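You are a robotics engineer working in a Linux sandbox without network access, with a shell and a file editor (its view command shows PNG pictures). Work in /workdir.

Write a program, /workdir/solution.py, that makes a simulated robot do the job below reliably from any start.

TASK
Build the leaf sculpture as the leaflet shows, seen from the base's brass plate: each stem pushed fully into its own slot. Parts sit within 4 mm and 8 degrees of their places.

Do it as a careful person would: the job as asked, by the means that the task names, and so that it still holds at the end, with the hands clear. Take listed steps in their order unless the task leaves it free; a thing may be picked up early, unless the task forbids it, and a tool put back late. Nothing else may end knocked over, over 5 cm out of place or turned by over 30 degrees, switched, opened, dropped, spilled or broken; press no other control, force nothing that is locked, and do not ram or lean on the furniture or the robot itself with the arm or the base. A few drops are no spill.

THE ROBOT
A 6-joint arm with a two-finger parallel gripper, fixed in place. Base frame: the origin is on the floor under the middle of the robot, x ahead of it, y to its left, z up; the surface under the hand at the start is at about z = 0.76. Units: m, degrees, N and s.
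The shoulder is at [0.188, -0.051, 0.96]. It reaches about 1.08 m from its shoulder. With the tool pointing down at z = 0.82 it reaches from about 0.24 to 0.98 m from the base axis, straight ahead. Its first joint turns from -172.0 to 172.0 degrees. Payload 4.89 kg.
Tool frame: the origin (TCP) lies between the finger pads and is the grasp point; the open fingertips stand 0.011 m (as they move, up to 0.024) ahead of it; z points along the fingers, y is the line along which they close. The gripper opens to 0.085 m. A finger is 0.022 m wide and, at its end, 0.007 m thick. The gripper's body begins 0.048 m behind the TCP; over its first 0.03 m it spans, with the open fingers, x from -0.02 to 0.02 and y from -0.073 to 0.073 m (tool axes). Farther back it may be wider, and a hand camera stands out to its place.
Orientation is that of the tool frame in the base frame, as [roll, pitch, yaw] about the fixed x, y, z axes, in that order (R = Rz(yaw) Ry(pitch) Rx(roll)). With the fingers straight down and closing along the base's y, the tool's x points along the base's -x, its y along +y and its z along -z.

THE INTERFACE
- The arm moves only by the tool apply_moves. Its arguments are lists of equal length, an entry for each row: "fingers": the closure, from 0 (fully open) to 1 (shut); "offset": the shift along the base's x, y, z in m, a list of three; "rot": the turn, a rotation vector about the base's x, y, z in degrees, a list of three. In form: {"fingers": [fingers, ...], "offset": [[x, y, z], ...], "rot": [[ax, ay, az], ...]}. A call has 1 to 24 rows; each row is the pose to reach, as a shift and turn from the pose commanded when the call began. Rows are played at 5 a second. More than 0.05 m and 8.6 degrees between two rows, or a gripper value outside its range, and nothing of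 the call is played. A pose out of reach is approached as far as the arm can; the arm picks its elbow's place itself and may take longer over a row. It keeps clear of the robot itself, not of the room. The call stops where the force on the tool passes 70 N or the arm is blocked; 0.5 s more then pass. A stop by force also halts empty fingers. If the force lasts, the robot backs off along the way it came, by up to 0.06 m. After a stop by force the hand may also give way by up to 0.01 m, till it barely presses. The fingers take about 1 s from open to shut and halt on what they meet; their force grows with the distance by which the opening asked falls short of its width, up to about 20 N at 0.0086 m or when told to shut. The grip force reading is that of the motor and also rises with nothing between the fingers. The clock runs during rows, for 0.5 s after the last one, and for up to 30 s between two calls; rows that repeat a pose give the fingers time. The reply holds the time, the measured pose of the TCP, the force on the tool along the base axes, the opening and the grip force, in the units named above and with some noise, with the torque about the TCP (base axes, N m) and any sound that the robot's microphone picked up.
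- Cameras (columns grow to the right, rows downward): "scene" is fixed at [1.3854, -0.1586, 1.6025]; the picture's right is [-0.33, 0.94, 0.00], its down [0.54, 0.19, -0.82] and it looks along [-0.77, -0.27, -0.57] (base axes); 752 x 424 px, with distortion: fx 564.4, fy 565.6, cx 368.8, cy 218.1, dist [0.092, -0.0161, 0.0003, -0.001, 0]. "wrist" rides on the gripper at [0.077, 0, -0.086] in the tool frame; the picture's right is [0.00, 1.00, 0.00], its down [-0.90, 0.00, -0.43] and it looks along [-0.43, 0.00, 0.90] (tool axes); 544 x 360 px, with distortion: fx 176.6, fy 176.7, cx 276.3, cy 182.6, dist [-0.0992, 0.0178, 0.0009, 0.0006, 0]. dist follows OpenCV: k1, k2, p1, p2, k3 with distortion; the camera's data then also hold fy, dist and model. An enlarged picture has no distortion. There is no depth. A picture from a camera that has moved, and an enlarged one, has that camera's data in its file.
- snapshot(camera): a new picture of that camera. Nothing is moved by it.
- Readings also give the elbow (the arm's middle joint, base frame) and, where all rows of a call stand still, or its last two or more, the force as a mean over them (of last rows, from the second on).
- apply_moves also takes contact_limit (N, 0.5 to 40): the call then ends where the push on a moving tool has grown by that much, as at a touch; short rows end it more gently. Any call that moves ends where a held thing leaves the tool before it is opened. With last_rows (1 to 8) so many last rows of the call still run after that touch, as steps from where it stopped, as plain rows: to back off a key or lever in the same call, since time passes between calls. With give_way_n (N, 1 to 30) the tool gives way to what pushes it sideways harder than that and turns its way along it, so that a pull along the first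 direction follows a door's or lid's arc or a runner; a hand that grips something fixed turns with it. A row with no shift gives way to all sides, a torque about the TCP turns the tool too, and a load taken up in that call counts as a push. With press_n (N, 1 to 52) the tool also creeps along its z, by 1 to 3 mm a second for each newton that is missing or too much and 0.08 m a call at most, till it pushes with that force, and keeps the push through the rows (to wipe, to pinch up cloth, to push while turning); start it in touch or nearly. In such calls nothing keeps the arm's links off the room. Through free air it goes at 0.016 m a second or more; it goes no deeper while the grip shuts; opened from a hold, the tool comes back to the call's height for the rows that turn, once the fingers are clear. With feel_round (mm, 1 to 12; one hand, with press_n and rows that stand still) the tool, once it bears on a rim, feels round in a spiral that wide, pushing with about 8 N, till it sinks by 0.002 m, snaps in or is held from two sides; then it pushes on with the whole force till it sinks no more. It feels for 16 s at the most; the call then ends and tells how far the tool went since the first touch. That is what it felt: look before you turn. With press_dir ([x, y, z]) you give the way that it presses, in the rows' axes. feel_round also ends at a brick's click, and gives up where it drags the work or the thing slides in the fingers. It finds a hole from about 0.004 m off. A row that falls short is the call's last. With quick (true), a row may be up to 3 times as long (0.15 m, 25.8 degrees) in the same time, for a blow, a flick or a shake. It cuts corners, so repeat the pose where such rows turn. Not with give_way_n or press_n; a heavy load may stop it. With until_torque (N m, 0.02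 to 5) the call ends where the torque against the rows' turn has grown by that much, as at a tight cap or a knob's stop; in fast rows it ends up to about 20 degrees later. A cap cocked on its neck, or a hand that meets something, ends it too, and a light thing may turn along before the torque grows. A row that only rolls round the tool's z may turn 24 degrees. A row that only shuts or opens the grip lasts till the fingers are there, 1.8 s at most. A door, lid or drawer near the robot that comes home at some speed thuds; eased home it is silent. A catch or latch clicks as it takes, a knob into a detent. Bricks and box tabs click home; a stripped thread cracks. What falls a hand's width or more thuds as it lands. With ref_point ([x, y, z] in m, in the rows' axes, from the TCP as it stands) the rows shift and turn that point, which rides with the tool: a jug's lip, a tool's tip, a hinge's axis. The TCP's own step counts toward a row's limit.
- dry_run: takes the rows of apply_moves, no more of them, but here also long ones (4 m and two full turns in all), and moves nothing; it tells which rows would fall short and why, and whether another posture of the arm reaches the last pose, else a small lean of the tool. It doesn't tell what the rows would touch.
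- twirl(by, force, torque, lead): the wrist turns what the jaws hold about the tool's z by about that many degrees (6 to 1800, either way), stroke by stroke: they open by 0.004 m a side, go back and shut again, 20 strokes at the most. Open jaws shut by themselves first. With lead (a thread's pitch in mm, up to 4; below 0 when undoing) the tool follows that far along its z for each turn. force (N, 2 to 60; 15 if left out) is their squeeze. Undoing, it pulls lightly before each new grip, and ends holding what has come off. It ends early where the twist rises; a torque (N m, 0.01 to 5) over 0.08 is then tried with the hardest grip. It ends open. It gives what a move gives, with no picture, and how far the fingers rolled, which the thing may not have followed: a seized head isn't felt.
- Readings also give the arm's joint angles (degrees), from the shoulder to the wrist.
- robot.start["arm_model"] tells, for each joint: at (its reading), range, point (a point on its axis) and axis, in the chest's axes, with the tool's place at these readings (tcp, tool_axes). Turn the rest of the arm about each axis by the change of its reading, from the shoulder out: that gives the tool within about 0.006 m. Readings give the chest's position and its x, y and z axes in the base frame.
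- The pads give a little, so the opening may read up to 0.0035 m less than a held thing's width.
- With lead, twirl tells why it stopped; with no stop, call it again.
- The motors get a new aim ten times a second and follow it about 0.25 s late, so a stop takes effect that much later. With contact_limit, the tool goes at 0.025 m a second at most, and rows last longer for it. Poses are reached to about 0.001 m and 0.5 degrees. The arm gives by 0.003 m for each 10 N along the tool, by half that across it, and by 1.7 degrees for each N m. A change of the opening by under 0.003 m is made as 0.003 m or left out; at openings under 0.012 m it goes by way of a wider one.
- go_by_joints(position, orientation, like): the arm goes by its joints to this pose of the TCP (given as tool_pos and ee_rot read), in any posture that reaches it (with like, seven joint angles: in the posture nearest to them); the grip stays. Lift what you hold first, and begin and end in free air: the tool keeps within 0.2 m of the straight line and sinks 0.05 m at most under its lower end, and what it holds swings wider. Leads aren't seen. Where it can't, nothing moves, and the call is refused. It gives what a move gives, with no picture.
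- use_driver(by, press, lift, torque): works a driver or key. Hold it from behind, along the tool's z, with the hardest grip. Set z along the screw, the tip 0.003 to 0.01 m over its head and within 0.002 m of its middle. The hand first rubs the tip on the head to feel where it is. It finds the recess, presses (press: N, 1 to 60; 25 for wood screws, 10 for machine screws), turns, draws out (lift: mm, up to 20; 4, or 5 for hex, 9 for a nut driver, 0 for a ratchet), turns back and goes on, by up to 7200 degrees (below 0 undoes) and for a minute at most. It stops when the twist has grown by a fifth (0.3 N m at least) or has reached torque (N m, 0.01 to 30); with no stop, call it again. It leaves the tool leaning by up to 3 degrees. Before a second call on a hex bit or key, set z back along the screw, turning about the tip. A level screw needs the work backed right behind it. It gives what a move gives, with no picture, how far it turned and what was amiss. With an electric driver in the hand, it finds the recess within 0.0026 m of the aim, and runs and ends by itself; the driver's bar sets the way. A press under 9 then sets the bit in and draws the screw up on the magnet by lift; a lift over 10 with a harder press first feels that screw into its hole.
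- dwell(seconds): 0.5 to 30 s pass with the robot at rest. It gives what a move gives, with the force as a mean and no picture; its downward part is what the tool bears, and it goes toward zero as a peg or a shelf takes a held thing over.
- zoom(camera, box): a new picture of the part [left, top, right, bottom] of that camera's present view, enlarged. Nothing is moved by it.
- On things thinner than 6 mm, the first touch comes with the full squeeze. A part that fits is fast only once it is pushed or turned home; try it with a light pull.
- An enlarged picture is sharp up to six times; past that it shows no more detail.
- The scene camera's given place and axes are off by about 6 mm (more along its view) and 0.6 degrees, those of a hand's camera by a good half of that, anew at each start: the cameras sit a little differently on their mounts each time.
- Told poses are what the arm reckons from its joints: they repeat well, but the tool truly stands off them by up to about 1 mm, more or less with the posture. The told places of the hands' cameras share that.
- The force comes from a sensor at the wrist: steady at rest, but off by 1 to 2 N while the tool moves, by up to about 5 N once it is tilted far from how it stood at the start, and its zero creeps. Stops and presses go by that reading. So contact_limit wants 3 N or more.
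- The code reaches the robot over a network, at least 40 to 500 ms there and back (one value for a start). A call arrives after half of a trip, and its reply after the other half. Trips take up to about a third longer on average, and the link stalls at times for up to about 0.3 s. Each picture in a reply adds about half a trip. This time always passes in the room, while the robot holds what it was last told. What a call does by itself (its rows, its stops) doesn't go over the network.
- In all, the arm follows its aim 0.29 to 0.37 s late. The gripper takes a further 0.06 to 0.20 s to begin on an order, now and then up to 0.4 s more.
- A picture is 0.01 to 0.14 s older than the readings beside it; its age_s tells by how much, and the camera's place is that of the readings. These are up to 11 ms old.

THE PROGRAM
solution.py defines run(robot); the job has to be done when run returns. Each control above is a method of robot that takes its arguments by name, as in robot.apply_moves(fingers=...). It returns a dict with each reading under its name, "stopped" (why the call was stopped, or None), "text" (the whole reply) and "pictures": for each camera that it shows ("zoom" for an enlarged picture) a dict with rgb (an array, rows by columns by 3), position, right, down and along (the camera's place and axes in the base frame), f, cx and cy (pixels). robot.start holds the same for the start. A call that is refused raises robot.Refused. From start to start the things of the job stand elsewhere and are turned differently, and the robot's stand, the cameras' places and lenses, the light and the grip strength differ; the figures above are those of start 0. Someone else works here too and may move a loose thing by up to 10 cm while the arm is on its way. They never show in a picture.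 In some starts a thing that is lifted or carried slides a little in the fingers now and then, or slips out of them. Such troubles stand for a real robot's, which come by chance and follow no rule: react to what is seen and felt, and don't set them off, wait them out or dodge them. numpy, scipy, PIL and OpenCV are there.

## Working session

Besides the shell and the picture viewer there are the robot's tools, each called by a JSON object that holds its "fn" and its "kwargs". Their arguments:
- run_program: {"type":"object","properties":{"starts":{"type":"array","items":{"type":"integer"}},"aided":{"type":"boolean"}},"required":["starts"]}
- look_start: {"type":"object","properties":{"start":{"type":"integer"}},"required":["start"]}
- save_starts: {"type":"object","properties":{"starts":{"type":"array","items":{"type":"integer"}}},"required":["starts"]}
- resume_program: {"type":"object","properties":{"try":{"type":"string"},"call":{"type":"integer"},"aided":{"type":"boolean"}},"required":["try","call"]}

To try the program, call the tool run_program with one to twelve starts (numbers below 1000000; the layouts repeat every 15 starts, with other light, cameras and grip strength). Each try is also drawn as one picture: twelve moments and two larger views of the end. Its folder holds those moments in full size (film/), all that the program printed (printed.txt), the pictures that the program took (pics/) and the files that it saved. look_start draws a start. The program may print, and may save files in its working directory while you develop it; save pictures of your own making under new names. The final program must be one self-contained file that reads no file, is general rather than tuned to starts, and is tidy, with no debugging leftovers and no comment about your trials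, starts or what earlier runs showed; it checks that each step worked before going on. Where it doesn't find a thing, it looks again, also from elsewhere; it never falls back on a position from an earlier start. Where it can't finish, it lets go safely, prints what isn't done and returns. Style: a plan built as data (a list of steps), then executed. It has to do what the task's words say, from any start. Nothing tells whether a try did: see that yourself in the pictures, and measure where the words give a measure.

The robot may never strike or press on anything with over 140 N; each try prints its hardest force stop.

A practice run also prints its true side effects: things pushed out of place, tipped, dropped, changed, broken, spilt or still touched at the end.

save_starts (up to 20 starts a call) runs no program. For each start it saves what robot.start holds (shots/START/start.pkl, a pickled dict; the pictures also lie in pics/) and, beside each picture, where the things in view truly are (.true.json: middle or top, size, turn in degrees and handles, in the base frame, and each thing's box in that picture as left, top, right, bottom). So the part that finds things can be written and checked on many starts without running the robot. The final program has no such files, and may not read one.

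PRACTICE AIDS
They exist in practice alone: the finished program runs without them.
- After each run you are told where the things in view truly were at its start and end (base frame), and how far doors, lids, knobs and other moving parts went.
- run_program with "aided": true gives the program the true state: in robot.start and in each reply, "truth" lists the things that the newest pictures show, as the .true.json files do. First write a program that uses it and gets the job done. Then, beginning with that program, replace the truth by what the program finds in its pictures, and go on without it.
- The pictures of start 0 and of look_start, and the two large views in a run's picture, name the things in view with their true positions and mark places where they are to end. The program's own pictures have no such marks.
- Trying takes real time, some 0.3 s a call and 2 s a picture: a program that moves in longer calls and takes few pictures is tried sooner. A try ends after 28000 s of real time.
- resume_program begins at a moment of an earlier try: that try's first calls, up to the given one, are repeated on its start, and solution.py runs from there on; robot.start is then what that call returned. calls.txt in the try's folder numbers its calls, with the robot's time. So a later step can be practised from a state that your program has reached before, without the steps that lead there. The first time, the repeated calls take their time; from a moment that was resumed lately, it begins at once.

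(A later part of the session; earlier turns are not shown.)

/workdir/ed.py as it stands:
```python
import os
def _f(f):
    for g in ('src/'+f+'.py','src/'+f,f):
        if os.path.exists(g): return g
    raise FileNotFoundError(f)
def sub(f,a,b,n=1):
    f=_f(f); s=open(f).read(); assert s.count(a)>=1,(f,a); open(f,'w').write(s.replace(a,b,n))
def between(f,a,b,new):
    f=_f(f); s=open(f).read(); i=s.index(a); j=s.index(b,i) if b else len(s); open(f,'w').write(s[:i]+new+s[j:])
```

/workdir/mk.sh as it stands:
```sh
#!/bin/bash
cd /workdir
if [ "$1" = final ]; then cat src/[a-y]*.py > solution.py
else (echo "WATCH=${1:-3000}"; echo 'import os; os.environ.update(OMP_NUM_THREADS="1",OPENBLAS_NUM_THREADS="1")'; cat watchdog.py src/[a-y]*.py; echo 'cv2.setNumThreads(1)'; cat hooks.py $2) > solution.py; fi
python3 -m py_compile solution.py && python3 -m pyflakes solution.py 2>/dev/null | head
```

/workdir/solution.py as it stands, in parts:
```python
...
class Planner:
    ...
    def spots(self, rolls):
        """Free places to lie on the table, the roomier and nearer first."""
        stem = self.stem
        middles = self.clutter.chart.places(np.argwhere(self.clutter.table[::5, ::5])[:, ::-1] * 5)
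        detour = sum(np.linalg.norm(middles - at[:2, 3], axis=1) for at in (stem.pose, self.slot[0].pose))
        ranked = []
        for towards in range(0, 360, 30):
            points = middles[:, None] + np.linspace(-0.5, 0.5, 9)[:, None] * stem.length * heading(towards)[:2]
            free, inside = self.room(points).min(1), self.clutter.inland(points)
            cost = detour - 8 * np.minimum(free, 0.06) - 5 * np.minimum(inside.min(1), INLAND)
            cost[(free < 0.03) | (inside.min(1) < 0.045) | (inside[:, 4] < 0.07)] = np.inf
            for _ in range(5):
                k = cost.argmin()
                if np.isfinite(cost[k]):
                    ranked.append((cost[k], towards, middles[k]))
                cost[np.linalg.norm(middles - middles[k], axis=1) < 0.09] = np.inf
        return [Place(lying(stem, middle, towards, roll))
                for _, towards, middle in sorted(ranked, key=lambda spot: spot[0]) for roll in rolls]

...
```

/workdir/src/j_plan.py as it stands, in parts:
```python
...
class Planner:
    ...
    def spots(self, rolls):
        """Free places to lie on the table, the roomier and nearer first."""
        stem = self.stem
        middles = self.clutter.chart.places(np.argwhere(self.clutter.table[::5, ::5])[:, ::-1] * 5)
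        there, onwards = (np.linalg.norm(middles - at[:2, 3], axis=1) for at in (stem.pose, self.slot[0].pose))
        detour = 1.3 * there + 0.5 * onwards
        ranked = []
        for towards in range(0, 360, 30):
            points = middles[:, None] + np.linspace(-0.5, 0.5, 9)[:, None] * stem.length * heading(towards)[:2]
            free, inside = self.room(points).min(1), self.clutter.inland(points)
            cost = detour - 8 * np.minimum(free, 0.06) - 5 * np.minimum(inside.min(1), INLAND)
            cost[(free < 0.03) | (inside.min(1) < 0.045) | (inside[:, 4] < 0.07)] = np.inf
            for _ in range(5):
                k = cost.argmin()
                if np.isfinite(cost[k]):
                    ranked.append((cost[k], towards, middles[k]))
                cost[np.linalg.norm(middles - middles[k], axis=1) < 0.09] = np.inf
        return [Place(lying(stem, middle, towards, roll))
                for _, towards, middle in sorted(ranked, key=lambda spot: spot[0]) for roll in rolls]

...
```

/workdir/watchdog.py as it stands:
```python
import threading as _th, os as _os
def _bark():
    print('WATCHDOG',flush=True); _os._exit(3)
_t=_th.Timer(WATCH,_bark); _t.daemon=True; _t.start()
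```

```bash
cd /workdir; cat src/k_table.py src/l_work.py
```

```text
# ---------------------------------------------------------------------------
# What is known of the things on the table, and the looking that keeps it true
# ---------------------------------------------------------------------------

class Table:
    EYE_HEIGHT, SAFE_HEIGHT, STEREO_STEP, BUMP = 1.16, 1.08, pose(0.04 * EY), 8.0

    def __init__(self, robot, arm):
        self.arm, self.eyes, self.clutter = arm, Eyes(robot, arm), None
        self.boards = self.base, self.block = sculpture_base(), packing_block()
        self.stems = [Stem(size, colour, self.boards) for size in LENGTHS for colour in COLOURS]
        self.in_hand = None

    def known(self, *but):
        """The stems that lie or stand at known places."""
        return [stem for stem in self.stems if stem.pose is not None and stem not in (self.in_hand, *but)]

    def space(self, margin, *but):
        return Space(self.arm.kinematics, self.clutter, self.boards, self.known(*but), margin)

    def load(self):
        """Points of the held stem, in the tool's frame."""
        return apply(inverse(self.arm.pose), self.in_hand.beads) if self.in_hand else np.zeros((0, 3))

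    def way_to(self, goal, opening=0.0):
        arm, load, opening = self.arm, self.load(), round(max(opening, self.arm.opening), 3)
        return next(filter(None, (self.space(m).route(arm, arm.pose, goal, opening, load) for m in MARGINS)), None)

    def drive(self, route):
        """Go along a route; on the way down, slowly and only till a touch."""
        self.carry(route[0])
        self.carry(route[1], contact_limit=self.BUMP)

    def travel(self, goal, opening=0.0):
        """Take the hand to this pose over all that is in the way, opening it so far if it is empty."""
        route = self.way_to(goal, opening)
        if not route:
            self.rise()
            route = self.way_to(goal, opening)
        if not route:
            raise Blocked("there is no way for the hand")
        if not self.in_hand:
            self.arm.set_opening(opening)
        self.drive(route)

    def hover(self, middles, eye=None):
        """Take the held stem, leaning as it does, to just over one of these places, best in sight of the eye."""
        arm, space, load, trials = self.arm, self.space(MARGINS[0]), self.load(), []
        opening = round(max(arm.opening, 0), 3)
        body = np.vstack([*hand_points(opening), load])
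        for (rank, middle), yaw in itertools.product(enumerate(middles), range(-150, 151, 30)):
            tool = pose(middle, turn(UP, yaw) @ arm.pose[:3, :3]) @ pose(-load.mean(0))
            tool = shifted(tool, (0.03 - space.above(space.wide, apply(tool, body))) * UP)
            if space.arm_clear(tool):
                worth = -rank / 50 if eye is None else (space.in_sight(tool, opening, apply(tool, load[::3]), eye)
                                                        + abs(tool[:3, 1] @ unit(eye - middle)) / 4)
                trials.append((abs(yaw) / 900 + tool[2, 3] / 2 - worth, tool))
        for _, tool in sorted(trials, key=lambda trial: trial[0])[:5]:
            route = self.way_to(tool)
            if route:
                return self.drive(route)

    def show(self):
        """Hold the stem where the scene camera sees it well."""
        line = np.linspace(self.base.pose[:3, 3], self.block.pose[:3, 3], 4)
        line += np.maximum(INLAND + 0.01 - self.clutter.inland(line), 0)[:, None] * self.directions()[1]
        self.hover(line, self.eyes.scene.first["position"])

    def carry(self, rows, **options):
        """As Arm.follow, with the pose of a held stem kept up to date."""
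        before = self.arm.pose
        try:
            self.arm.follow(rows, **options)
        finally:
            if self.in_hand:
                self.in_hand.pose = self.arm.pose @ inverse(before) @ self.in_hand.pose

    def ease(self, goal):
        self.carry(self.arm.rows_between(self.arm.pose, goal, 0.25))

    def lift(self):
        """Lift the held stem a little: straight at first, then in from the table's edge if there is room."""
        arm, space, load = self.arm, self.space(MARGINS[1]), self.load()
        half, top = (arm.kinematics.off_mast(shifted(arm.pose, share * LIFT * UP), 0.0) for share in (0.5, 1))
        steps = space.inward_steps(half, np.vstack([*hand_points(round(arm.opening, 3)), load]), load)
        top = next(filter(space.arm_clear, (shifted(half, step) for step in steps)), top)
        self.carry(arm.rows_between(arm.pose, half, 0.25) + arm.rows_between(half, top, 0.25))

    def cross(self, goal):
        """Go from one pose high over the table to another; tells whether there was a way."""
        rows = next(self.arm.ways(self.arm.pose, goal), None)
        if rows:
            self.carry(rows[1::2] + [goal])
        return bool(rows)

    def rise(self):
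        """Take the hand up over all that stands on the table, and open it wide if it is empty."""
        arm, height = self.arm, self.SAFE_HEIGHT + 0.1 * bool(self.in_hand)
        steps = [arm.kinematics.off_mast(arm.pose)]
        if self.clutter:
            steps += self.space(MARGINS[-1]).climb(steps[0], round(max(arm.opening, 0), 3), self.load())[1:]
        self.carry(arm.rows_between(arm.pose, steps[0]) + [step for step in steps[1:] if step[2, 3] < height])
        top = arm.kinematics.nearby(shifted(arm.pose, max(height - arm.pose[2, 3], 0) * UP))
        if top is not None:
            self.carry([arm.kinematics.off_mast(row) for row in arm.rows_between(arm.pose, top, 0.5)])
        if not self.in_hand:
            arm.set_opening(arm.FULL_OPENING)

    def directions(self):
        """The level ways from the base to the block, and across that away from the robot."""
        along = unit((self.block.pose - self.base.pose)[:3, 3] * [1, 1, 0])
        across = np.cross(UP, along)
        return along, across * np.sign(across @ (self.block.pose[:3, 3] - self.arm.kinematics.origin))

    def tour(self, line):
        """Take the hand's camera along the front and then the back of a line of places; tells which at each."""
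        away = self.directions()[1]
        self.rise()
        for side, offset, lean, row in ((-1, -0.17, 0.3, line), (1, 0.11, 0.0, line[::-1])):
            rotation = axes(-UP + lean * away, side * away)
            for place in row:
                eye = np.array([*(place + offset * away)[:2], self.EYE_HEIGHT + 0.1 * bool(self.in_hand)])
                tool = pose(eye - rotation @ self.eyes.mount[:3, 3], rotation)
                tool = self.arm.kinematics.nearby(tool, (0, 12, -12, 24, -24), self.STEREO_STEP)
                if tool is not None and self.cross(tool):
                    yield side < 0

    def spot_boards(self):
        """Find the boards roughly: with the scene camera, and failing that with the hand's from all round."""
        arm, origin = self.arm, self.arm.kinematics.origin
        self.rise()
        first, chart, views = arm.pose, Chart(origin, 1.0, 0.0015), []
        for swing in (0, 25, 50, 75, 50, 25, 0, -25, -50, -75):
            if views:
                tool = arm.kinematics.nearby(arm.kinematics.swung(first, swing))
                if tool is not None:
                    self.cross(tool)
                views.append(self.eyes.wide(self.eyes.wrist))
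            views[:1] = [self.eyes.wide(self.eyes.scene)]
            matches = [board.match(dark_spots(views, chart, board.top)) for board in self.boards]
            if all(count > 4.2 for count, _ in matches):
                self.base.pose, self.block.pose = (at for _, at in matches)
                return views[0]
        raise Blocked("the base or the packing block is nowhere to be seen")

    def survey(self):
        """Look over the whole work area and find everything afresh."""
        eyes, first = self.eyes, self.clutter is None
        whole = self.spot_boards() if first else None
        along, away = self.directions()
        ends = self.base.pose[:3, 3] - 0.13 * along, self.block.pose[:3, 3] + 0.2 * along
        views, pairs = [], []
        for k, front in enumerate(self.tour(np.linspace(*ends, 5) + (not first) * 0.02 * (along + away))):
            views.append(eyes.wide(eyes.wrist))
            if front or k % 2 == 0:
                self.arm.go(self.arm.pose @ self.STEREO_STEP, pace=1.0)
                pairs.append((views[-1], eyes.wide(eyes.wrist)))
            if k == 0:
                close = eyes.close(eyes.scene, disc(self.block.pose[:3, 3] + 0.04 * away, 0.29), 0.0008, 6)
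        if first:
            self.learn_cameras(views, [whole, close])
        else:
            self.refind_boards(views)
        views.append(close)
        area = np.vstack([self.base.corners(0.1 if first else 0.2), self.block.corners(0.27 if first else 0.33)])
        find_stems(self.stems, views, area)
        self.clutter = Clutter(views + [whole] * first, [DepthMap(*pair) for pair in pairs], self.boards,
                               self.known(), np.vstack([self.base.corners(0.28), self.block.corners(0.35)]))

    def learn_cameras(self, wrist_views, scene_views):
        """Learn the table's colour in each camera, the cameras' errors and the boards' true poses."""
        for views in (wrist_views, scene_views[1:]):
            pixels = np.vstack([view.rgb[view.clear > 0][::11] for view in views])
            views[0].camera.table_colour = np.median(pixels, axis=0).astype(np.float32)
        for board in self.boards:
            count, board.pose = board.match(dark_spots(wrist_views, Chart(board.pose[:3, 3], 0.3, 0.001), board.top))
            if count < 4.2:
                raise Blocked("the base or the packing block is not where it seemed to be")
        fingertips = self.eyes.fingertips(wrist_views)
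        calibrate(self.eyes.wrist, self.boards, wrist_views, 0.025, free=True, landmarks=fingertips)
        calibrate(self.eyes.scene, self.boards, scene_views, 0.06, free=False)

    def register(self, board, views, play=0.001):
        """Correct a board's pose, and with it the stems that stand in it; tells whether it is there."""
        standing = {stem: stem.hole_in(board) for stem in self.known() if stem.hole_in(board) is not None}
        board.filled, last, told = set(standing.values()), board.pose, [view.told for view in views]
        reaches = (0.004, 0.002, 0.0015, 0.001)
        if play > 0.001:
            board.pose, reaches = self.sought(board, views), (0.008, *reaches)
        there = register(board, views, reaches, play) > 0.3
        if not there:
            board.pose = last
            for view, as_told in zip(views, told):
                view.told = as_told
        for stem in standing:
            stem.pose = board.pose @ inverse(last) @ stem.pose
        return there

    def sought(self, board, views):
        if board is self.base:
            return board.trace(views)
        at = board.match(dark_spots(views, Chart(board.pose[:3, 3], 0.3, 0.001), board.top))[1]
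        if at is None:
            return board.pose
        quarters = [slid(at, (0, 0, k * np.pi / 2)) for k in range(4)]
        return max(quarters, key=lambda quarter: quarter[:3, 0] @ board.pose[:3, 0])

    def refind_boards(self, views):
        for board in self.boards:
            if not self.register(board, views):
                self.register(board, views, play=0.01)

    def search(self, middle, wanted=()):
        """Look round a place from above; find the boards, the wanted stems and those nearby afresh."""
        middle, views = np.array([*middle[:2], TABLE]), []
        area, along = disc(middle, 0.22), self.directions()[0]
        for _ in self.tour([middle - 0.1 * along, middle + 0.1 * along]):
            views.append(self.eyes.close(self.eyes.wrist, area, 0.0009))
        views.append(self.eyes.close(self.eyes.scene, area, 0.0008))
        self.refind_boards(views)
        near = [stem for stem in self.known(*wanted) if np.hypot(*(stem.beads - middle).T[:2]).min() < 0.07]
        if near or wanted:
            find_stems([*wanted, *near], views, area, self.known(*wanted, *near))

    def glance(self, stem, also=(), detail=0.0005):
        """Both cameras' views of a stem, and of some points, with what is close round them."""
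        points = (np.vstack([stem.beads[::3], *also])[:, None] + box(*[(-0.012, 0.012)] * 3)).reshape(-1, 3)
        views = [self.eyes.close(camera, points, detail, 2) for camera in (self.eyes.wrist, self.eyes.scene)]
        others = [(other.colour == stem.colour, part) for other in self.known(stem) for part in other.parts]
        for view in views:
            view.screen([part for alike, part in others if not alike], [part for alike, part in others if alike])
        return views

    def confirm(self, stem):
        """Refine the pose of a stem that the hand is near; tells whether it is there."""
        last, spread, pivot = stem.pose, (0.002, 0.002, 0.002, 0.03, 0.03, 0.2), None
        if any(stem.hole_in(board) is not None for board in self.boards):
            spread, pivot = (0.0007, 0.0007, 0.001, 0.02, 0.02, 0.05), pose(TENON * UP)
        there = stem.fit(self.glance(stem), spread, pivot, WELL_SEEN) > LIKELY
        stem.pose = stem.pose if there else last
        return there


def disc(middle, radius):
    """Points just over the table, round a place."""
    points = box(*[np.linspace(-radius, radius, 13)] * 2, (0,))
    return points[np.linalg.norm(points, axis=1) < 1.02 * radius] + [*middle[:2], TABLE + 0.01]


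# ---------------------------------------------------------------------------
# Taking stems and putting them down
# ---------------------------------------------------------------------------

class Dropped(Blocked):
    """The stem has left the fingers."""


class Builder:
    TOUCH, RIM_PUSH, HOME_PUSH = 4.0, 5.0, 12.0
    # How far a held stem may be off, along and about its axes with y across the pads, and how it may have slid
    FIRM, LOOSE = (0.0012, 0.0006, 0.0012, 0.01, 0.025, 0.12), (0.004, 0.0006, 0.004, 0.01, 0.1, 0.2)
    SLIDES = sorted(((along, angle) for along in range(-18, 19, 6) for angle in range(-98, 99, 7)
                     if abs(angle) < 30 or not along), key=lambda slide: np.hypot(*slide))
    # Where the tenon feels for its hole, one try after the other
    ASIDES = [(0, 0)] * 3 + [far * heading(angle)[:2] for far, first in ((0.0013, 0), (0.0018, 45), (0.0027, 0))
                             for angle in range(first, 360, 90)]

    def __init__(self, robot):
        self.arm = Arm(robot)
        self.table = Table(robot, self.arm)
        self.stems = {stem.name: stem for stem in self.table.stems}
        self.due, self.sought = [], None
        self.grasp, self.gripped, self.opening = None, None, None

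    def survey(self):
        """Find the boards and the stems; while one is missing, look again."""
        for _ in range(3):
            self.table.survey()
            if len(self.table.known()) == len(self.stems):
                return

    def let_go(self):
        """Open the fingers a little and draw them away along their length."""
        arm = self.arm
        arm.grip(self.opening)
        self.table.in_hand = None
        arm.go(arm.kinematics.off_mast(arm.pose @ pose(-STAND_OFF * UP), 0.0))

    def approach(self, move):
        """Bring the open hand before a stem; tells whether it still lies as planned."""
        table, stem, planned = self.table, move.stem, move.stem.pose
        self.opening = move.grasp.opening(move.margin)
        table.travel(planned @ move.grasp.tool @ pose(-STAND_OFF * UP), self.opening)
        if not table.confirm(stem) and stem is not self.sought:
            table.search(stem.beads.mean(0), [stem])
            self.sought = stem
            return False
        self.sought = None
        return stem.shift_from(planned) < 0.005

    def take(self, stem, grasp):
        """Grip a stem and lift it."""
        arm, table, tool = self.arm, self.table, stem.pose @ grasp.tool
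        if grasp.grounded:
            near, far = shifted(tool, 0.003 * UP), shifted(tool, -0.0025 * UP)
        else:
            near, far = tool @ pose(-0.004 * UP), tool
        arm.go(near @ pose((0.004 - STAND_OFF) * UP))
        if arm.feel(near, far, self.TOUCH):
            if np.linalg.norm((arm.pose - tool)[:3, 3]) > 0.004:
                self.let_go()
                raise Blocked("the fingers met something on their way")
            arm.go(shifted(arm.pose, 0.0005 * UP))
        arm.grip(0.0)
        if abs(arm.opening - grasp.width) > 0.003:
            self.let_go()
            raise Blocked("the fingers did not close on the stem")
        origin, tool, self.gripped = stem.pose, arm.pose, inverse(stem.pose) @ arm.pose
        if grasp.key[0] in ("leaf", "collar", "edges"):
            self.gripped = pose(rotation=turn(UP, 45 - (bearing(self.gripped[:, 1]) + 45) % 90)) @ self.gripped
        table.in_hand, self.grasp = stem, replace(grasp, tool=self.gripped)
        table.lift()
        self.see_held(table.glance(stem))
        if not is_upright(origin) and stem.pose[:3, 2] @ origin[:3, 2] < np.cos(np.radians(10)):
            self.lower(tool)
            stem.pose = origin
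            self.let_go()
            raise Blocked("it turns in the fingers")

    def draw(self, move):
        """Set the fingertips lightly on a stem and draw it along the table."""
        arm, stem = self.arm, move.stem
        tool, shift = stem.pose @ move.grasp.tool, (move.place.pose - stem.pose)[:3, 3] * [1, 1, 0]
        stem.failed.add(move.grasp.key[:3])
        arm.go(shifted(tool, 0.012 * UP))
        if arm.feel(shifted(tool, 0.006 * UP), shifted(tool, -0.005 * UP), self.TOUCH):
            rows = arm.rows_between(arm.pose, shifted(arm.pose, shift), 0.13)
            arm.play([arm.pose] * 2 + rows, press_n=self.TOUCH, press_dir=[0, 0, -1])
            stem.pose = shifted(stem.pose, (arm.pose - tool)[:3, 3] * [1, 1, 0])
        arm.go(shifted(arm.pose, 0.012 * UP))
        arm.go(arm.kinematics.off_mast(arm.pose @ pose((0.012 - STAND_OFF) * UP), 0.0))
        if not self.table.confirm(stem):
            self.table.search(stem.beads.mean(0), [stem])

    def check_grip(self):
        if self.table.in_hand and self.arm.opening < 0.0015:
            raise Dropped("the stem slipped out of the fingers")

    def see_held(self, views):
        """Find how the stem sits in the fingers; tells whether the views leave no doubt."""
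        self.check_grip()
        stem, tool = self.table.in_hand, self.arm.pose
        pinched = apply(self.gripped, (fingertip(0.006) - 0.005) * UP)[2]
        pivot = pose(pinched * UP, turn(UP, bearing(self.gripped[:, 1]) - 90))
        expected = stem.pose = tool @ inverse(self.gripped)
        firm = stem.fit(views, self.FIRM, pivot, WELL_SEEN)
        best, at, sure = firm, stem.pose if firm > SEEN else expected, firm > LIKELY
        for along, angle in self.SLIDES:
            stem.pose = expected @ pivot @ pose(along / 1000 * UP, turn(EY, angle)) @ inverse(pivot)
            score = stem.fit(views, self.LOOSE, pivot)
            if score > max(firm + 0.08, LIKELY, best):
                sure = min(stem.support([view]) for view in views) > SEEN
                if sure or score > max(firm + 0.2, WELL_SEEN):
                    best, at, self.gripped = score, stem.pose, inverse(stem.pose) @ tool
            if best > WELL_SEEN:
                break
        stem.pose, self.grasp = at, replace(self.grasp, tool=inverse(at) @ tool)
        return sure

    def aim(self, place):
        """Look at the held stem and at its hole together; tells whether the views leave no doubt."""
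        table, stem = self.table, self.table.in_hand
        stem.pose = self.arm.pose @ inverse(self.grasp.tool)
        views = table.glance(stem, apply(place.pose, box((-0.05, 0.05), (-0.02, 0.02), (TENON,))), 0.0004)
        self.check_grip()
        if not table.register(place.board, views):
            raise Surprised("the hole is not where it was")
        return self.see_held(views)

    def room_at(self, place, most):
        """The tool's pose to let go of the held stem there, up to so far short; chooses the opening for that."""
        for margin in (MARGINS[1], 0.0):
            tool = self.table.space(margin).eased(place.pose, self.grasp, most)
            if tool is not None:
                self.opening = self.grasp.opening(margin)
                return tool
        raise Blocked("held so, it leaves no room for the hand")

    def insert(self, place):
        """Push the held stem fully into a hole."""
        arm, table, stem = self.arm, self.table, self.table.in_hand

        def over(height, aside=(0, 0)):
            return place.pose @ pose([*aside, TENON + height]) @ self.grasp.tool

        def depth(held):
            return TENON - (inverse(place.pose) @ arm.pose @ inverse(held))[2, 3]

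        sure, shown, misses = True, -np.inf, 0
        for attempt in range(len(self.ASIDES)):
            if misses == 2 and shown < 0 or not sure and attempt > shown + 3:
                table.show()
                if self.see_held(table.glance(stem)):
                    self.gripped = self.grasp.tool
                shown = attempt
            if attempt in (0, shown):
                self.room_at(place, 0.002)
                table.travel(over(0.025))
                sure = self.aim(place)
                if not sure and shown < 0:
                    continue
            self.room_at(place, 0.002)
            table.ease(over(0.006))
            sure, aside = self.aim(place), self.ASIDES[misses]
            self.room_at(place, 0.002)
            table.ease(over(0.004, aside))
            touched = arm.feel(over(0.003, aside), over(-0.003, aside), self.RIM_PUSH)
            self.check_grip()
            if not touched or depth(self.grasp.tool) > 0.001:
                arm.feel(over(0.003 - TENON, aside), over(-0.006 - TENON, aside), self.HOME_PUSH)
                sure = self.aim(place)
                if stem.shift_from(place.pose) < 0.008 and depth(self.grasp.tool) > TENON - 0.0025:
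                    return
            misses += 1
            if depth(self.grasp.tool) < -0.0015:  # it met the top early, so it has slid down in the fingers
                self.gripped, misses = shifted(self.gripped, -depth(self.gripped) * UP), min(misses, 1)
            stem.pose = arm.pose @ inverse(self.grasp.tool)
            table.ease(shifted(arm.pose, (max(depth(self.grasp.tool), 0) + 0.008) * UP))
        raise Blocked("it would not go into its hole")

    def lower(self, tool):
        """Lower the held stem till it rests, at the most to just under this pose of the tool."""
        self.arm.feel(shifted(tool, 0.004 * UP), shifted(tool, -0.002 * UP), self.TOUCH)
        self.check_grip()
        self.arm.go(shifted(self.arm.pose, 0.0007 * UP))

    def leave(self, at):
        """Let go of the held stem, and see that it stays at this pose."""
        table, stem = self.table, self.table.in_hand
        stem.pose, stem.failed = at, set()
        self.let_go()
        if not table.confirm(stem):
            table.search(stem.beads.mean(0), [stem])

    def put(self, move):
        """Put the held stem in its place; failing that, where it is best taken up again."""
        arm, table, stem = self.arm, self.table, move.stem
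        for attempt in range(3):
            place = move.place
            try:
                if place.board:
                    self.insert(place)
                else:
                    tool = self.room_at(place, 0.012)
                    table.travel(shifted(tool, 0.025 * UP))
                    self.lower(tool)
                stem.detours += [place.board] * (place.board is not table.base)
                return self.leave(place.pose)
            except Blocked as trouble:
                self.check_grip()
                if not table.in_hand:
                    raise
                print(f"{stem.name} stem: {trouble}")
                table.ease(arm.kinematics.off_mast(shifted(arm.pose, 0.02 * UP), 0.0))
                if isinstance(trouble, Surprised):
                    self.check_grip()
                    table.search(place.pose[:3, 3])
            if not self.see_held(table.glance(stem)):
                table.show()
                self.see_held(table.glance(stem))
            again = attempt == 0 and place.board is table.base
            move = best_move(table, stem, self.grasp, again, place.pose[None, :3, 3])[1]
            if place.board and not (move and move.place.board is table.base):
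                stem.unsuited.add(self.grasp.manner)
            if not move:
                break
        raise Blocked("held so, it has no good place")

    def carry_out(self, move):
        table, stem = self.table, move.stem
        try:
            if not self.approach(move):
                return
            if move.grasp.key[0] == "press":
                self.draw(move)
            else:
                self.take(stem, move.grasp)
                self.put(move)
        except Blocked as trouble:
            print(f"{stem.name} stem: {trouble}")
            if not table.in_hand:
                stem.failed.add(move.grasp.key[:3])
            elif self.arm.opening > 0.0015:
                self.set_down()
            table.in_hand = None
            table.search(stem.beads.mean(0), [stem])

    def set_down(self):
        """Lower the held stem as it is onto a free part of the table, and let go of it."""
        arm, table, stem = self.arm, self.table, self.table.in_hand
        spots = Planner(table.space(MARGINS[0]), stem).spots((0,))
        with suppress(Blocked):
            table.hover([apply(spot.pose, stem.length / 2 * UP) for spot in spots[:12]])
        low = shifted(arm.pose, (TABLE - 0.005 - stem.beads[:, 2].min()) * UP)
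        arm.feel(low, low, self.TOUCH)
        stem.pose = arm.pose @ inverse(self.grasp.tool)
        self.let_go()

    def seat(self, names):
        """Seat these stems, and any of the earlier ones that is not in its slot; tells whether all are."""
        table, fruitless = self.table, 0
        self.due += [self.stems[name] for name in names]
        wanted = self.due
        for _ in range(30):
            wanted = [stem for stem in wanted + [s for s in self.due if s not in wanted] if not stem.is_home()]
            if not wanted:
                return True
            for cells in (0, 1):
                table.clutter.trim(cells)
                move = choose_move(table, wanted)
                if move:
                    break
            if move:
                wanted.sort(key=lambda stem: stem is not move.stem)
                self.carry_out(move)
            elif fruitless < 3:
                fruitless += 1
                for stem in table.stems:
                    stem.failed, stem.unsuited = set(), set()
                table.survey()
            else:
                break
        print(f"No way was found to seat: {', '.join(stem.name for stem in wanted)}")
        return False

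    def inspect(self):
        """Look the sculpture over from both sides, and mend what is amiss."""
        table = self.table
        for _ in range(3):
            table.search(table.base.pose[:3, 3], table.stems)
            if all(stem.is_home() for stem in table.stems) or not self.seat([]):
                return

    def let_go_safely(self):
        """Set down what is held, and draw the hand clear."""
        if self.table.in_hand:
            self.set_down()
        self.table.rise()
```

```bash
cd /workdir; cat > e2.py <<'EOF'
from ed import *
sub('j_plan','''        there, onwards = (np.linalg.norm(middles - at[:2, 3], axis=1) for at in (stem.pose, self.slot[0].pose))
        detour = 1.3 * there + 0.5 * onwards
''','''        detour = sum(np.linalg.norm(middles - at[:2, 3], axis=1) for at in (stem.pose, self.slot[0].pose))
''')
EOF
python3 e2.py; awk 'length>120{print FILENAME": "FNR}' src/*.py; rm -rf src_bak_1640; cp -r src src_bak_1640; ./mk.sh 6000
```

```text
(no output)
```

{"fn": "run_program", "kwargs": {"starts": [123,127,124,131], "aided": true}}

```text
start 123: the program ran to its end; ended at 1164 s after 749 calls; force stops 0; side effects: none; picture: runs/031_start123/film.png
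truly, at the start (base frame, m): sculpture base middle [0.397, 0.174, 0.776], turned -59.0 degrees; short gold leaf stem middle [0.382, 0.65, 0.818], turned -93.0 degrees; short green leaf stem middle [0.313, 0.789, 0.765], turned -169.0 degrees; short black leaf stem middle [0.502, 0.478, 0.765], turned -13.0 degrees; medium gold leaf stem middle [0.382, 0.585, 0.84], turned -90.0 degrees; medium green leaf stem middle [0.488, 0.768, 0.765], turned 137.0 degrees; medium black leaf stem middle [0.427, 0.4, 0.765], turned 38.0 degrees; tall gold leaf stem middle [0.295, 0.469, 0.765], turned 77.0 degrees; tall green leaf stem middle [0.574, 0.633, 0.765], turned 115.0 degrees; tall black leaf stem middle [0.253, 0.583, 0.765], turned 173.0 degrees; leaf packing block middle [0.382, 0.585, 0.772], turned -90.0 degrees
truly, at the end (base frame, m): sculpture base middle [0.397, 0.174, 0.776], turned -59.0 degrees; short gold leaf stem middle [0.304, 0.305, 0.826], turned -58.0 degrees; short green leaf stem middle [0.469, 0.077, 0.826], turned 123.0 degrees; short black leaf stem middle [0.387, 0.167, 0.826], turned -57.0 degrees; medium gold leaf stem middle [0.428, 0.099, 0.848], turned -58.0 degrees; medium green leaf stem middle [0.346, 0.236, 0.848], turned 121.0 degrees; medium black leaf stem middle [0.469, 0.03, 0.848], turned -60.0 degrees; tall gold leaf stem middle [0.387, 0.214, 0.871], turned -59.0 degrees; tall green leaf stem middle [0.428, 0.145, 0.871], turned 121.0 degrees; tall black leaf stem middle [0.345, 0.282, 0.871], turned 121.0 degrees; sculpture leaflet middle [0.645, 0.307, 0.893], turned -90.0 degrees; teaspoon middle [0.59, -0.14, 0.767], turned 170.0 degrees
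truly, parts that move: remote power key slides from 0 (shut) to 2 (open) mm: -0 at the start, -0 to -0 on the way, -0 at the end; remote louder key slides from 0 (shut) to 2 (open) mm: -0 at the start, -0 to -0 on the way, -0 at the end; remote channel key slides from 0 (shut) to 2 (open) mm: -0 at the start, -0 to -0 on the way, -0 at the end; remote mute key slides from 0 (shut) to 2 (open) mm: -0 at the start, -0 to -0 on the way, -0 at the end; remote quieter key slides from 0 (shut) to 2 (open) mm: -0 at the start, -0 to -0 on the way, -0 at the end; spray trigger turns from 0 (shut) to 20 (open) degrees: -0 at the start, -0 to -0 on the way, -0 at the end; left table drawer slides from 0 (shut) to 330 (open) mm: 0 at the start, 0 to 0 on the way, 0 at the end; right table drawer slides from 0 (shut) to 330 (open) mm: 0 at the start, 0 to 0 on the way, 0 at the end
The sculpture is built.

start 127: the program ran to its end; ended at 1084 s after 602 calls; force stops 0; side effects: none; picture: runs/031_start127/film.png
truly, at the start (base frame, m): sculpture base middle [0.188, -0.515, 0.776], turned -20.0 degrees; short gold leaf stem middle [0.521, -0.409, 0.765], turned -33.0 degrees; short green leaf stem middle [0.622, -0.405, 0.765], turned -81.0 degrees; short black leaf stem middle [0.541, -0.706, 0.765], turned 11.0 degrees; medium gold leaf stem middle [0.447, -0.538, 0.765], turned 87.0 degrees; medium green leaf stem middle [0.754, -0.581, 0.765], turned 174.0 degrees; medium black leaf stem middle [0.7, -0.521, 0.84], turned -179.0 degrees; tall gold leaf stem middle [0.675, -0.739, 0.765], turned 178.0 degrees; tall green leaf stem middle [0.809, -0.564, 0.765], turned 42.0 degrees; tall black leaf stem middle [0.52, -0.623, 0.765],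 turned -141.0 degrees
truly, at the end (base frame, m): sculpture base middle [0.188, -0.515, 0.776], turned -20.0 degrees; short gold leaf stem middle [0.034, -0.472, 0.826], turned 160.0 degrees; short green leaf stem middle [0.305, -0.545, 0.826], turned 158.0 degrees; short black leaf stem middle [0.184, -0.527, 0.826], turned -22.0 degrees; medium gold leaf stem middle [0.259, -0.554, 0.848], turned -21.0 degrees; medium green leaf stem middle [0.109, -0.499, 0.848], turned -22.0 degrees; medium black leaf stem middle [0.335, -0.582, 0.848], turned -22.0 degrees; tall gold leaf stem middle [0.155, -0.49, 0.871], turned 159.0 degrees; tall green leaf stem middle [0.23, -0.518, 0.871], turned -22.0 degrees; tall black leaf stem middle [0.08, -0.463, 0.871], turned -21.0 degrees; sculpture leaflet middle [0.264, -0.808, 0.893], turned -179.0 degrees; teaspoon middle [-0.09, -0.74, 0.767], turned 80.0 degrees
truly, parts that move: remote power key slides from 0 (shut) to 2 (open) mm: -0 at the start, -0 to -0 on the way, -0 at the end; remote louder key slides from 0 (shut) to 2 (open) mm: -0 at the start, -0 to -0 on the way, -0 at the end; remote channel key slides from 0 (shut) to 2 (open) mm: -0 at the start, -0 to -0 on the way, -0 at the end; remote mute key slides from 0 (shut) to 2 (open) mm: -0 at the start, -0 to -0 on the way, -0 at the end; remote quieter key slides from 0 (shut) to 2 (open) mm: -0 at the start, -0 to -0 on the way, -0 at the end; spray trigger turns from 0 (shut) to 20 (open) degrees: -0 at the start, -0 to -0 on the way, -0 at the end; left table drawer slides from 0 (shut) to 330 (open) mm: 0 at the start, 0 to 0 on the way, 0 at the end; right table drawer slides from 0 (shut) to 330 (open) mm: 0 at the start, 0 to 0 on the way, 0 at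 the end
The sculpture is built.

start 124: the program ran to its end; ended at 1378 s after 693 calls; force stops 0; side effects: none; picture: runs/031_start124/film.png
truly, at the start (base frame, m): sculpture base middle [0.269, -0.406, 0.776], turned 174.0 degrees; short gold leaf stem middle [0.588, -0.312, 0.765], turned -100.0 degrees; short green leaf stem middle [0.847, -0.4, 0.765], turned 93.0 degrees; short black leaf stem middle [0.599, -0.427, 0.787], turned 89.0 degrees; medium gold leaf stem middle [0.685, -0.432, 0.84], turned 174.0 degrees; medium green leaf stem middle [0.83, -0.603, 0.765], turned 23.0 degrees; medium black leaf stem middle [0.721, -0.652, 0.78], turned 143.0 degrees; tall gold leaf stem middle [0.521, -0.553, 0.765], turned -84.0 degrees; tall green leaf stem middle [0.699, -0.381, 0.787], turned -156.0 degrees; tall black leaf stem middle [0.895, -0.462, 0.774], turned -178.0 degrees; sculpture leaflet middle [0.397, -0.716, 0.893], turned 179.0 degrees
truly, at the end (base frame, m): sculpture base middle [0.269, -0.406, 0.776], turned 174.0 degrees; short gold leaf stem middle [0.43, -0.41, 0.826], turned -7.0 degrees; short green leaf stem middle [0.149, -0.407, 0.826], turned 173.0 degrees; short black leaf stem middle [0.271, -0.395, 0.826], turned -8.0 degrees; medium gold leaf stem middle [0.191, -0.387, 0.848], turned -6.0 degrees; medium green leaf stem middle [0.35, -0.402, 0.848], turned 173.0 degrees; medium black leaf stem middle [0.111, -0.379, 0.848], turned 172.0 degrees; tall gold leaf stem middle [0.308, -0.422, 0.871], turned 173.0 degrees; tall green leaf stem middle [0.228, -0.414, 0.871], turned 172.0 degrees; tall black leaf stem middle [0.388, -0.431, 0.871], turned -6.0 degrees; teaspoon middle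 [-0.04, -0.64, 0.767], turned 80.0 degrees; sculpture leaflet middle [0.397, -0.716, 0.893], turned 179.0 degrees
truly, parts that move: remote power key slides from 0 (shut) to 2 (open) mm: -0 at the start, -0 to -0 on the way, -0 at the end; remote louder key slides from 0 (shut) to 2 (open) mm: -0 at the start, -0 to -0 on the way, -0 at the end; remote channel key slides from 0 (shut) to 2 (open) mm: -0 at the start, -0 to -0 on the way, -0 at the end; remote quieter key slides from 0 (shut) to 2 (open) mm: -0 at the start, -0 to -0 on the way, -0 at the end; remote mute key slides from 0 (shut) to 2 (open) mm: -0 at the start, -0 to -0 on the way, -0 at the end; spray trigger turns from 0 (shut) to 20 (open) degrees: -0 at the start, -0 to -0 on the way, -0 at the end; left table drawer slides from 0 (shut) to 330 (open) mm: 0 at the start, 0 to 0 on the way, 0 at the end; right table drawer slides from 0 (shut) to 330 (open) mm: 0 at the start, 0 to 0 on the way, 0 at the end
The sculpture is built.

start 131: the program ran to its end; ended at 1164 s after 629 calls; force stops 0; side effects: none; picture: runs/031_start131/film.png
truly, at the start (base frame, m): sculpture base middle [0.226, -0.547, 0.776], turned 177.0 degrees; short gold leaf stem middle [0.651, -0.492, 0.765], turned 170.0 degrees; short green leaf stem middle [0.655, -0.386, 0.765], turned 172.0 degrees; short black leaf stem middle [0.444, -0.474, 0.788], turned -93.0 degrees; medium gold leaf stem middle [0.435, -0.316, 0.765], turned 112.0 degrees; medium green leaf stem middle [0.651, -0.314, 0.765], turned -117.0 degrees; medium black leaf stem middle [0.721, -0.437, 0.768], turned 90.0 degrees; tall gold leaf stem middle [0.47, -0.505, 0.863], turned 180.0 degrees; tall green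 leaf stem middle [0.468, -0.65, 0.765], turned 179.0 degrees; tall black leaf stem middle [0.65, -0.328, 0.772], turned -111.0 degrees; leaf packing block middle [0.535, -0.432, 0.772], turned 180.0 degrees
truly, at the end (base frame, m): sculpture base middle [0.226, -0.547, 0.776], turned 177.0 degrees; short gold leaf stem middle [0.386, -0.544, 0.826], turned -4.0 degrees; short green leaf stem middle [0.106, -0.553, 0.826], turned -3.0 degrees; short black leaf stem middle [0.227, -0.535, 0.826], turned 176.0 degrees; medium gold leaf stem middle [0.147, -0.53, 0.848], turned -4.0 degrees; medium green leaf stem middle [0.307, -0.539, 0.848], turned -3.0 degrees; medium black leaf stem middle [0.067, -0.526, 0.848], turned -6.0 degrees; tall gold leaf stem middle [0.265, -0.561, 0.871], turned 176.0 degrees; tall green leaf stem middle [0.185, -0.557, 0.871], turned 175.0 degrees; tall black leaf stem middle [0.345, -0.566, 0.871], turned 176.0 degrees; sculpture leaflet middle [0.2, -0.705, 0.893], turned 180.0 degrees; yellow tulip middle [0.226, -0.858, 0.768], turned 5.0 degrees; tumbler middle [-0.03, -0.87, 0.806], turned 180.0 degrees; lid middle [0.08, -1.02, 0.97], turned -180.0 degrees; orange tulip middle [0.207, -0.907, 0.768], turned 1.0 degrees
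truly, parts that move: remote power key slides from 0 (shut) to 2 (open) mm: -0 at the start, -0 to -0 on the way, -0 at the end; remote louder key slides from 0 (shut) to 2 (open) mm: -0 at the start, -0 to -0 on the way, -0 at the end; remote channel key slides from 0 (shut) to 2 (open) mm: -0 at the start, -0 to -0 on the way, -0 at the end; remote quieter key slides from 0 (shut) to 2 (open) mm: -0 at the start, -0 to -0 on the way, -0 at the end; remote mute key slides from 0 (shut) to 2 (open) mm: -0 at the start, -0 to -0 on the way, -0 at the end; spray trigger turns from 0 (shut) to 20 (open) degrees: -0 at the start, -0 to -0 on the way, -0 at the end; left table drawer slides from 0 (shut) to 330 (open) mm: 0 at the start, 0 to 0 on the way, 0 at the end; right table drawer slides from 0 (shut) to 330 (open) mm: 0 at the start, 0 to 0 on the way, 0 at the end
The sculpture is built.
```

```bash
cd /workdir; for s in 123 127 124 131; do echo == $s; cat runs/031_start$s/printed.txt | cut -c1-200 | tail -12; done; cat ev3.sh; cat hooks.py | head -120
```

```text
== 123
The sculpture is built.
== 127
The sculpture is built.
== 124
The sculpture is built.
== 131
The sculpture is built.
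#!/bin/bash
# moves and troubles: ev3.sh RUN [from] [lines] [width]
awk -v a=${2:-0} '$1>=a' runs/$1/log.txt | grep -v "SHIFTED mug" | grep -E "MOVE|PRINT|SURVEY|SHOW|SHIFTED|NONE|False q|passed its limit|blocked|reach|sound|thud|END|Trace|Error" | sed -E "s/ +/ /g; s/, /,/g; s/'//g; s/ foot.*err/ err/; s/ cpu.*//; s/; the comm.*//; s/stopped in row [0-9]*: //" | cut -c1-${4:-120} | head -${3:-60}

# ---- dev hooks ----
import time as _time, pickle as _pickle, resource as _res, traceback as _tb
_T={}; _R={}; _log=open('log.txt','w',buffering=1); _n=[0]
def L(*a): print('%4d %6.1f'%(_R.get('calls',0),_R.get('clock',0)),*a,file=_log)
def _r(v,k=1e3,d=1): return np.round(np.asarray(v,float)*k,d).tolist()
class _Robot:
    def __init__(s,r):
        s.r=r; s.start=r.start; s.Refused=r.Refused; s.keep(r.start); _R['calls']=0
    def keep(s,x):
        _R['calls']=_R.get('calls',0)+1
        if 'clock' in x: _R['clock']=x['clock']
        for t in x.get('truth') or []:
            o=_T.get(t['name']); h=_R.get('table') and _R['table'].in_hand; h=h and h.name+' leaf stem'
            if o and 'centre' in t and t['name']!='mug' and not (h==t['name'] or o.get('held')) and (np.linalg.norm(np.subtract(o['centre'],t['centre']))>.003 or abs((o.get('yaw',0)-t.get('yaw',0)+180)%360-180)>6): L('   SHIFTED',t['name'],_r(np.subtract(t['centre'],o['centre']),1e3,0),'yaw',o.get('yaw'),t.get('yaw'),'since',o['call'])
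            _T[t['name']]=dict(t,call=_R['calls'],held=h==t['name'])
        return x
    def zoom(s,**k): return s.keep(s.r.zoom(**k))
    def apply_moves(s,**k):
        x=s.keep(s.r.apply_moves(**k))
        if x['stopped']: L('   stop',x['stopped'][:75],'F',x['ft_force'],'w',x['grip_width'])
        for l in x['text'].split('\n'):
            if 'reach' in l or 'sound' in l or 'thud' in l or 'click' in l: L('   ',l[:150])
        return x
def _err(s):
    t=_T.get(s.name+' leaf stem')
    if s.pose is None: return 'NONE'
    if not t: return ''
    return 'err%s tilt %.0f/%s%s'%(_r(apply(s.pose,UP*s.length/2)-t['centre']),np.degrees(np.arccos(s.pose[2,2])),t['tilt'],' OLD' if t['call']<_R['calls']-6 else '')
def _berr(b):
    t=next((t for n,t in _T.items() if 'size' in t and abs(t['size'][0]-b.size[0])<.002 and abs(t['size'][1]-b.size[1])<.002),None)
    return '' if not t else 'err%s yaw %.1f/%s'%(_r(b.pose[:2,3]-t['centre'][:2]),bearing(b.pose[:3,0]),t['yaw'])
def _pic(tag,views,things):
    ims=[]
    for v in views:
        im=v.rgb.copy(); im[v.clear==0]//=2
        for th in things:
            for p in v.project(apply(th.pose,th.outline(v)[0]))[0]: cv2.circle(im,tuple(np.round(np.clip(p,-1e4,1e4)*16).astype(int).tolist()),14,(255,0,255),-1,cv2.LINE_AA,4)
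        ims.append(im)
    H=max(i.shape[0] for i in ims)
    cv2.imwrite('d%04d_%s.jpg'%(_R['calls'],tag),np.hstack([np.pad(i,((0,H-i.shape[0]),(0,4),(0,0))) for i in ims])[:,:,::-1])
def _wrap(owner,name,after=None,before=None):
    f=owner[name] if isinstance(owner,dict) else getattr(owner,name)
    def g(*a,**k):
        c=before(*a,**k) if before else None; t=_time.process_time(); x=f(*a,**k); _R['dt']=_time.process_time()-t
        if after: after(x,c,*a,**k)
        return x
    if isinstance(owner,dict): owner[name]=g
    else: setattr(owner,name,g)
def _all(t):
    L('base',_berr(t.base),'block',_berr(t.block),'cpu %.0f'%_R['dt'],'rss',_res.getrusage(0).ru_maxrss//1024)
    for s in t.stems: L('     ',s.name,_err(s),'HOME'*int(s.is_home()))
def _state(t,tag):
    d=dict(K=t.arm.kinematics,clutter=t.clutter,boards=t.boards,stems=t.stems,reading={k:v for k,v in t.arm.reading.items() if k!='pictures'},cams=[(c.error,c.table_colour) for c in (t.eyes.wrist,t.eyes.scene)])
    d['clutter']=dict(t.clutter.__dict__,chart=t.clutter.chart.__dict__); d['K']=d['K'].__dict__; d['boards']=[b.pose for b in t.boards]; d['stems']=[(s.name,s.pose,s.failed) for s in t.stems]
    _pickle.dump(d,open('s%04d_%s.pkl'%(_R['calls'],tag),'wb'))
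_wrap(Table,'survey',lambda x,c,t:(_all(t),_state(t,'survey')),lambda t:L('SURVEY'))
_wrap(Table,'search',lambda x,c,t,*a:_all(t),lambda t,m,*a:L('SEARCH',_r(m,1,3)))
def _dv(v): return dict(v.__dict__,shades=None,screens=None,rgb=cv2.imencode('.jpg',v.rgb,[1,98])[1],clear=cv2.imencode('.png',v.clear)[1],framed=cv2.imencode('.png',v.framed)[1],camera=(v.camera.name,v.camera.error,v.camera.table_colour))
def _fs(x,c,stems,views,area,known=()):
    if any(s.pose is None for s in stems): _pickle.dump(dict(views=[_dv(v) for v in views],area=area,stems=[(s.name,p,s.pose) for s,p in zip(stems,c)],known=[(s.name,s.pose) for s in known],boards=[b.pose for b in stems[0].boards],truth=_T),open('m%04d.pkl'%_R['calls'],'wb'))
_wrap(globals(),'find_stems',_fs,lambda stems,*a:[s.pose for s in stems])
_wrap(Builder,'lower',None,lambda b,t:L('   lower',_r(t[:3,3],1,3)))
_wrap(Table,'show',None,lambda t:L('SHOW'))
_wrap(Board,'match',lambda x,c,b,*a:L('   match %.1f'%x[0]))
def _mv(m,c,t,w):
    if not m: L('NO MOVE',[s.name for s in w]); _state(t,'nomove'); return
    L('MOVE',m.stem.name,m.grasp.key,'G'*int(m.grasp.grounded),'m',m.margin,'->','lay' if not m.place.board else 'SLOT' if m.place.board is t.base else 'hole',_r(m.place.pose[:3,3],1,3),'cpu %.1f'%_R['dt'])
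_wrap(globals(),'choose_move',_mv)
def _fq(x,c,s,views,*a,**k): _R.setdefault('q',[]).append(x); _R['views']=views
_wrap(Stem,'fit',_fq)
def _ff(tag,x,s,before):
    d=inverse(before)@s.pose; q=_R['q']; views=_R['views']
    L('   fit',s.name,tag,x,'q%.2f/%.2f n%d'%(q[0],max(q),len(q)),'views',_r([s.support([v]) for v in views],1,2),'foot',_r(d[:3,3]),'rot',_r(Rotation.from_matrix(d[:3,:3]).as_rotvec(degrees=True),1),_err(s))
    _pic(tag,views,[s]+[b for b in s.boards if tag=='held'])
    if KEEP: _pickle.dump(dict(views=[dict(v.__dict__,shades=None,rgb=cv2.imencode('.jpg',v.rgb,[1,97])[1],clear=cv2.imencode('.png',v.clear)[1],framed=cv2.imencode('.png',v.framed)[1],camera=(v.camera.name,v.camera.error,v.camera.table_colour)) for v in views],before=before,after=s.pose,name=s.name,boards=[b.pose for b in s.boards],truth=_T.get(s.name+' leaf stem')),open('f%04d_%s.pkl'%(_R['calls'],tag),'wb'))
KEEP=True
_wrap(Builder,'see_held',lambda x,c,b,v:_ff('held',x,b.table.in_hand,c),lambda b,v:(_R.update(q=[]),b.arm.pose@inverse(b.gripped))[1])
_wrap(Table,'confirm',lambda x,c,t,s:_ff('rest',x,s,c),lambda t,s:(_R.update(q=[],table=t),s.pose)[1])
_wrap(globals(),'register',lambda x,c,b,views,*a:L('   reg %.2f'%x,'moved',_r((b.pose-c[0])[:2,3]),'views',[_r((v.told-t)[:3,3]) for v,t in zip(views[:2],c[1])],_berr(b)),lambda b,views,*a:(b.pose,[v.told for v in views]))
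_wrap(Arm,'feel',lambda x,c,a,near,far,lim:L('   feel',x,'short of far',_r((a.pose-far)[:3,3]),'low z',_r(apply(a.pose,hand_points(round(max(a.opening,0),3))[0])[:,2].min()-TABLE),'F',a.reading['ft_force']))
_wrap(Arm,'grip',lambda x,c,a,o:L('   grip',o,'->',a.opening,a.reading['grip_force']))
_print=print
def print(*a,**k):
    if 'file' in k: return _print(*a,**k)
    L('PRINT',*a)
    if a[0].startswith(('Stopped','Not in','The sc')): _print(*a,**k)
PLAN[:]=[(getattr(Builder,p[0].__name__),*p[1:]) for p in PLAN]
_run=run
def run(robot):
    try: _run(_Robot(robot))
    except BaseException:
        L(_tb.format_exc()); raise
    finally: L('END cpu %.0f'%_time.process_time(),'rss',_res.getrusage(0).ru_maxrss//1024)
```

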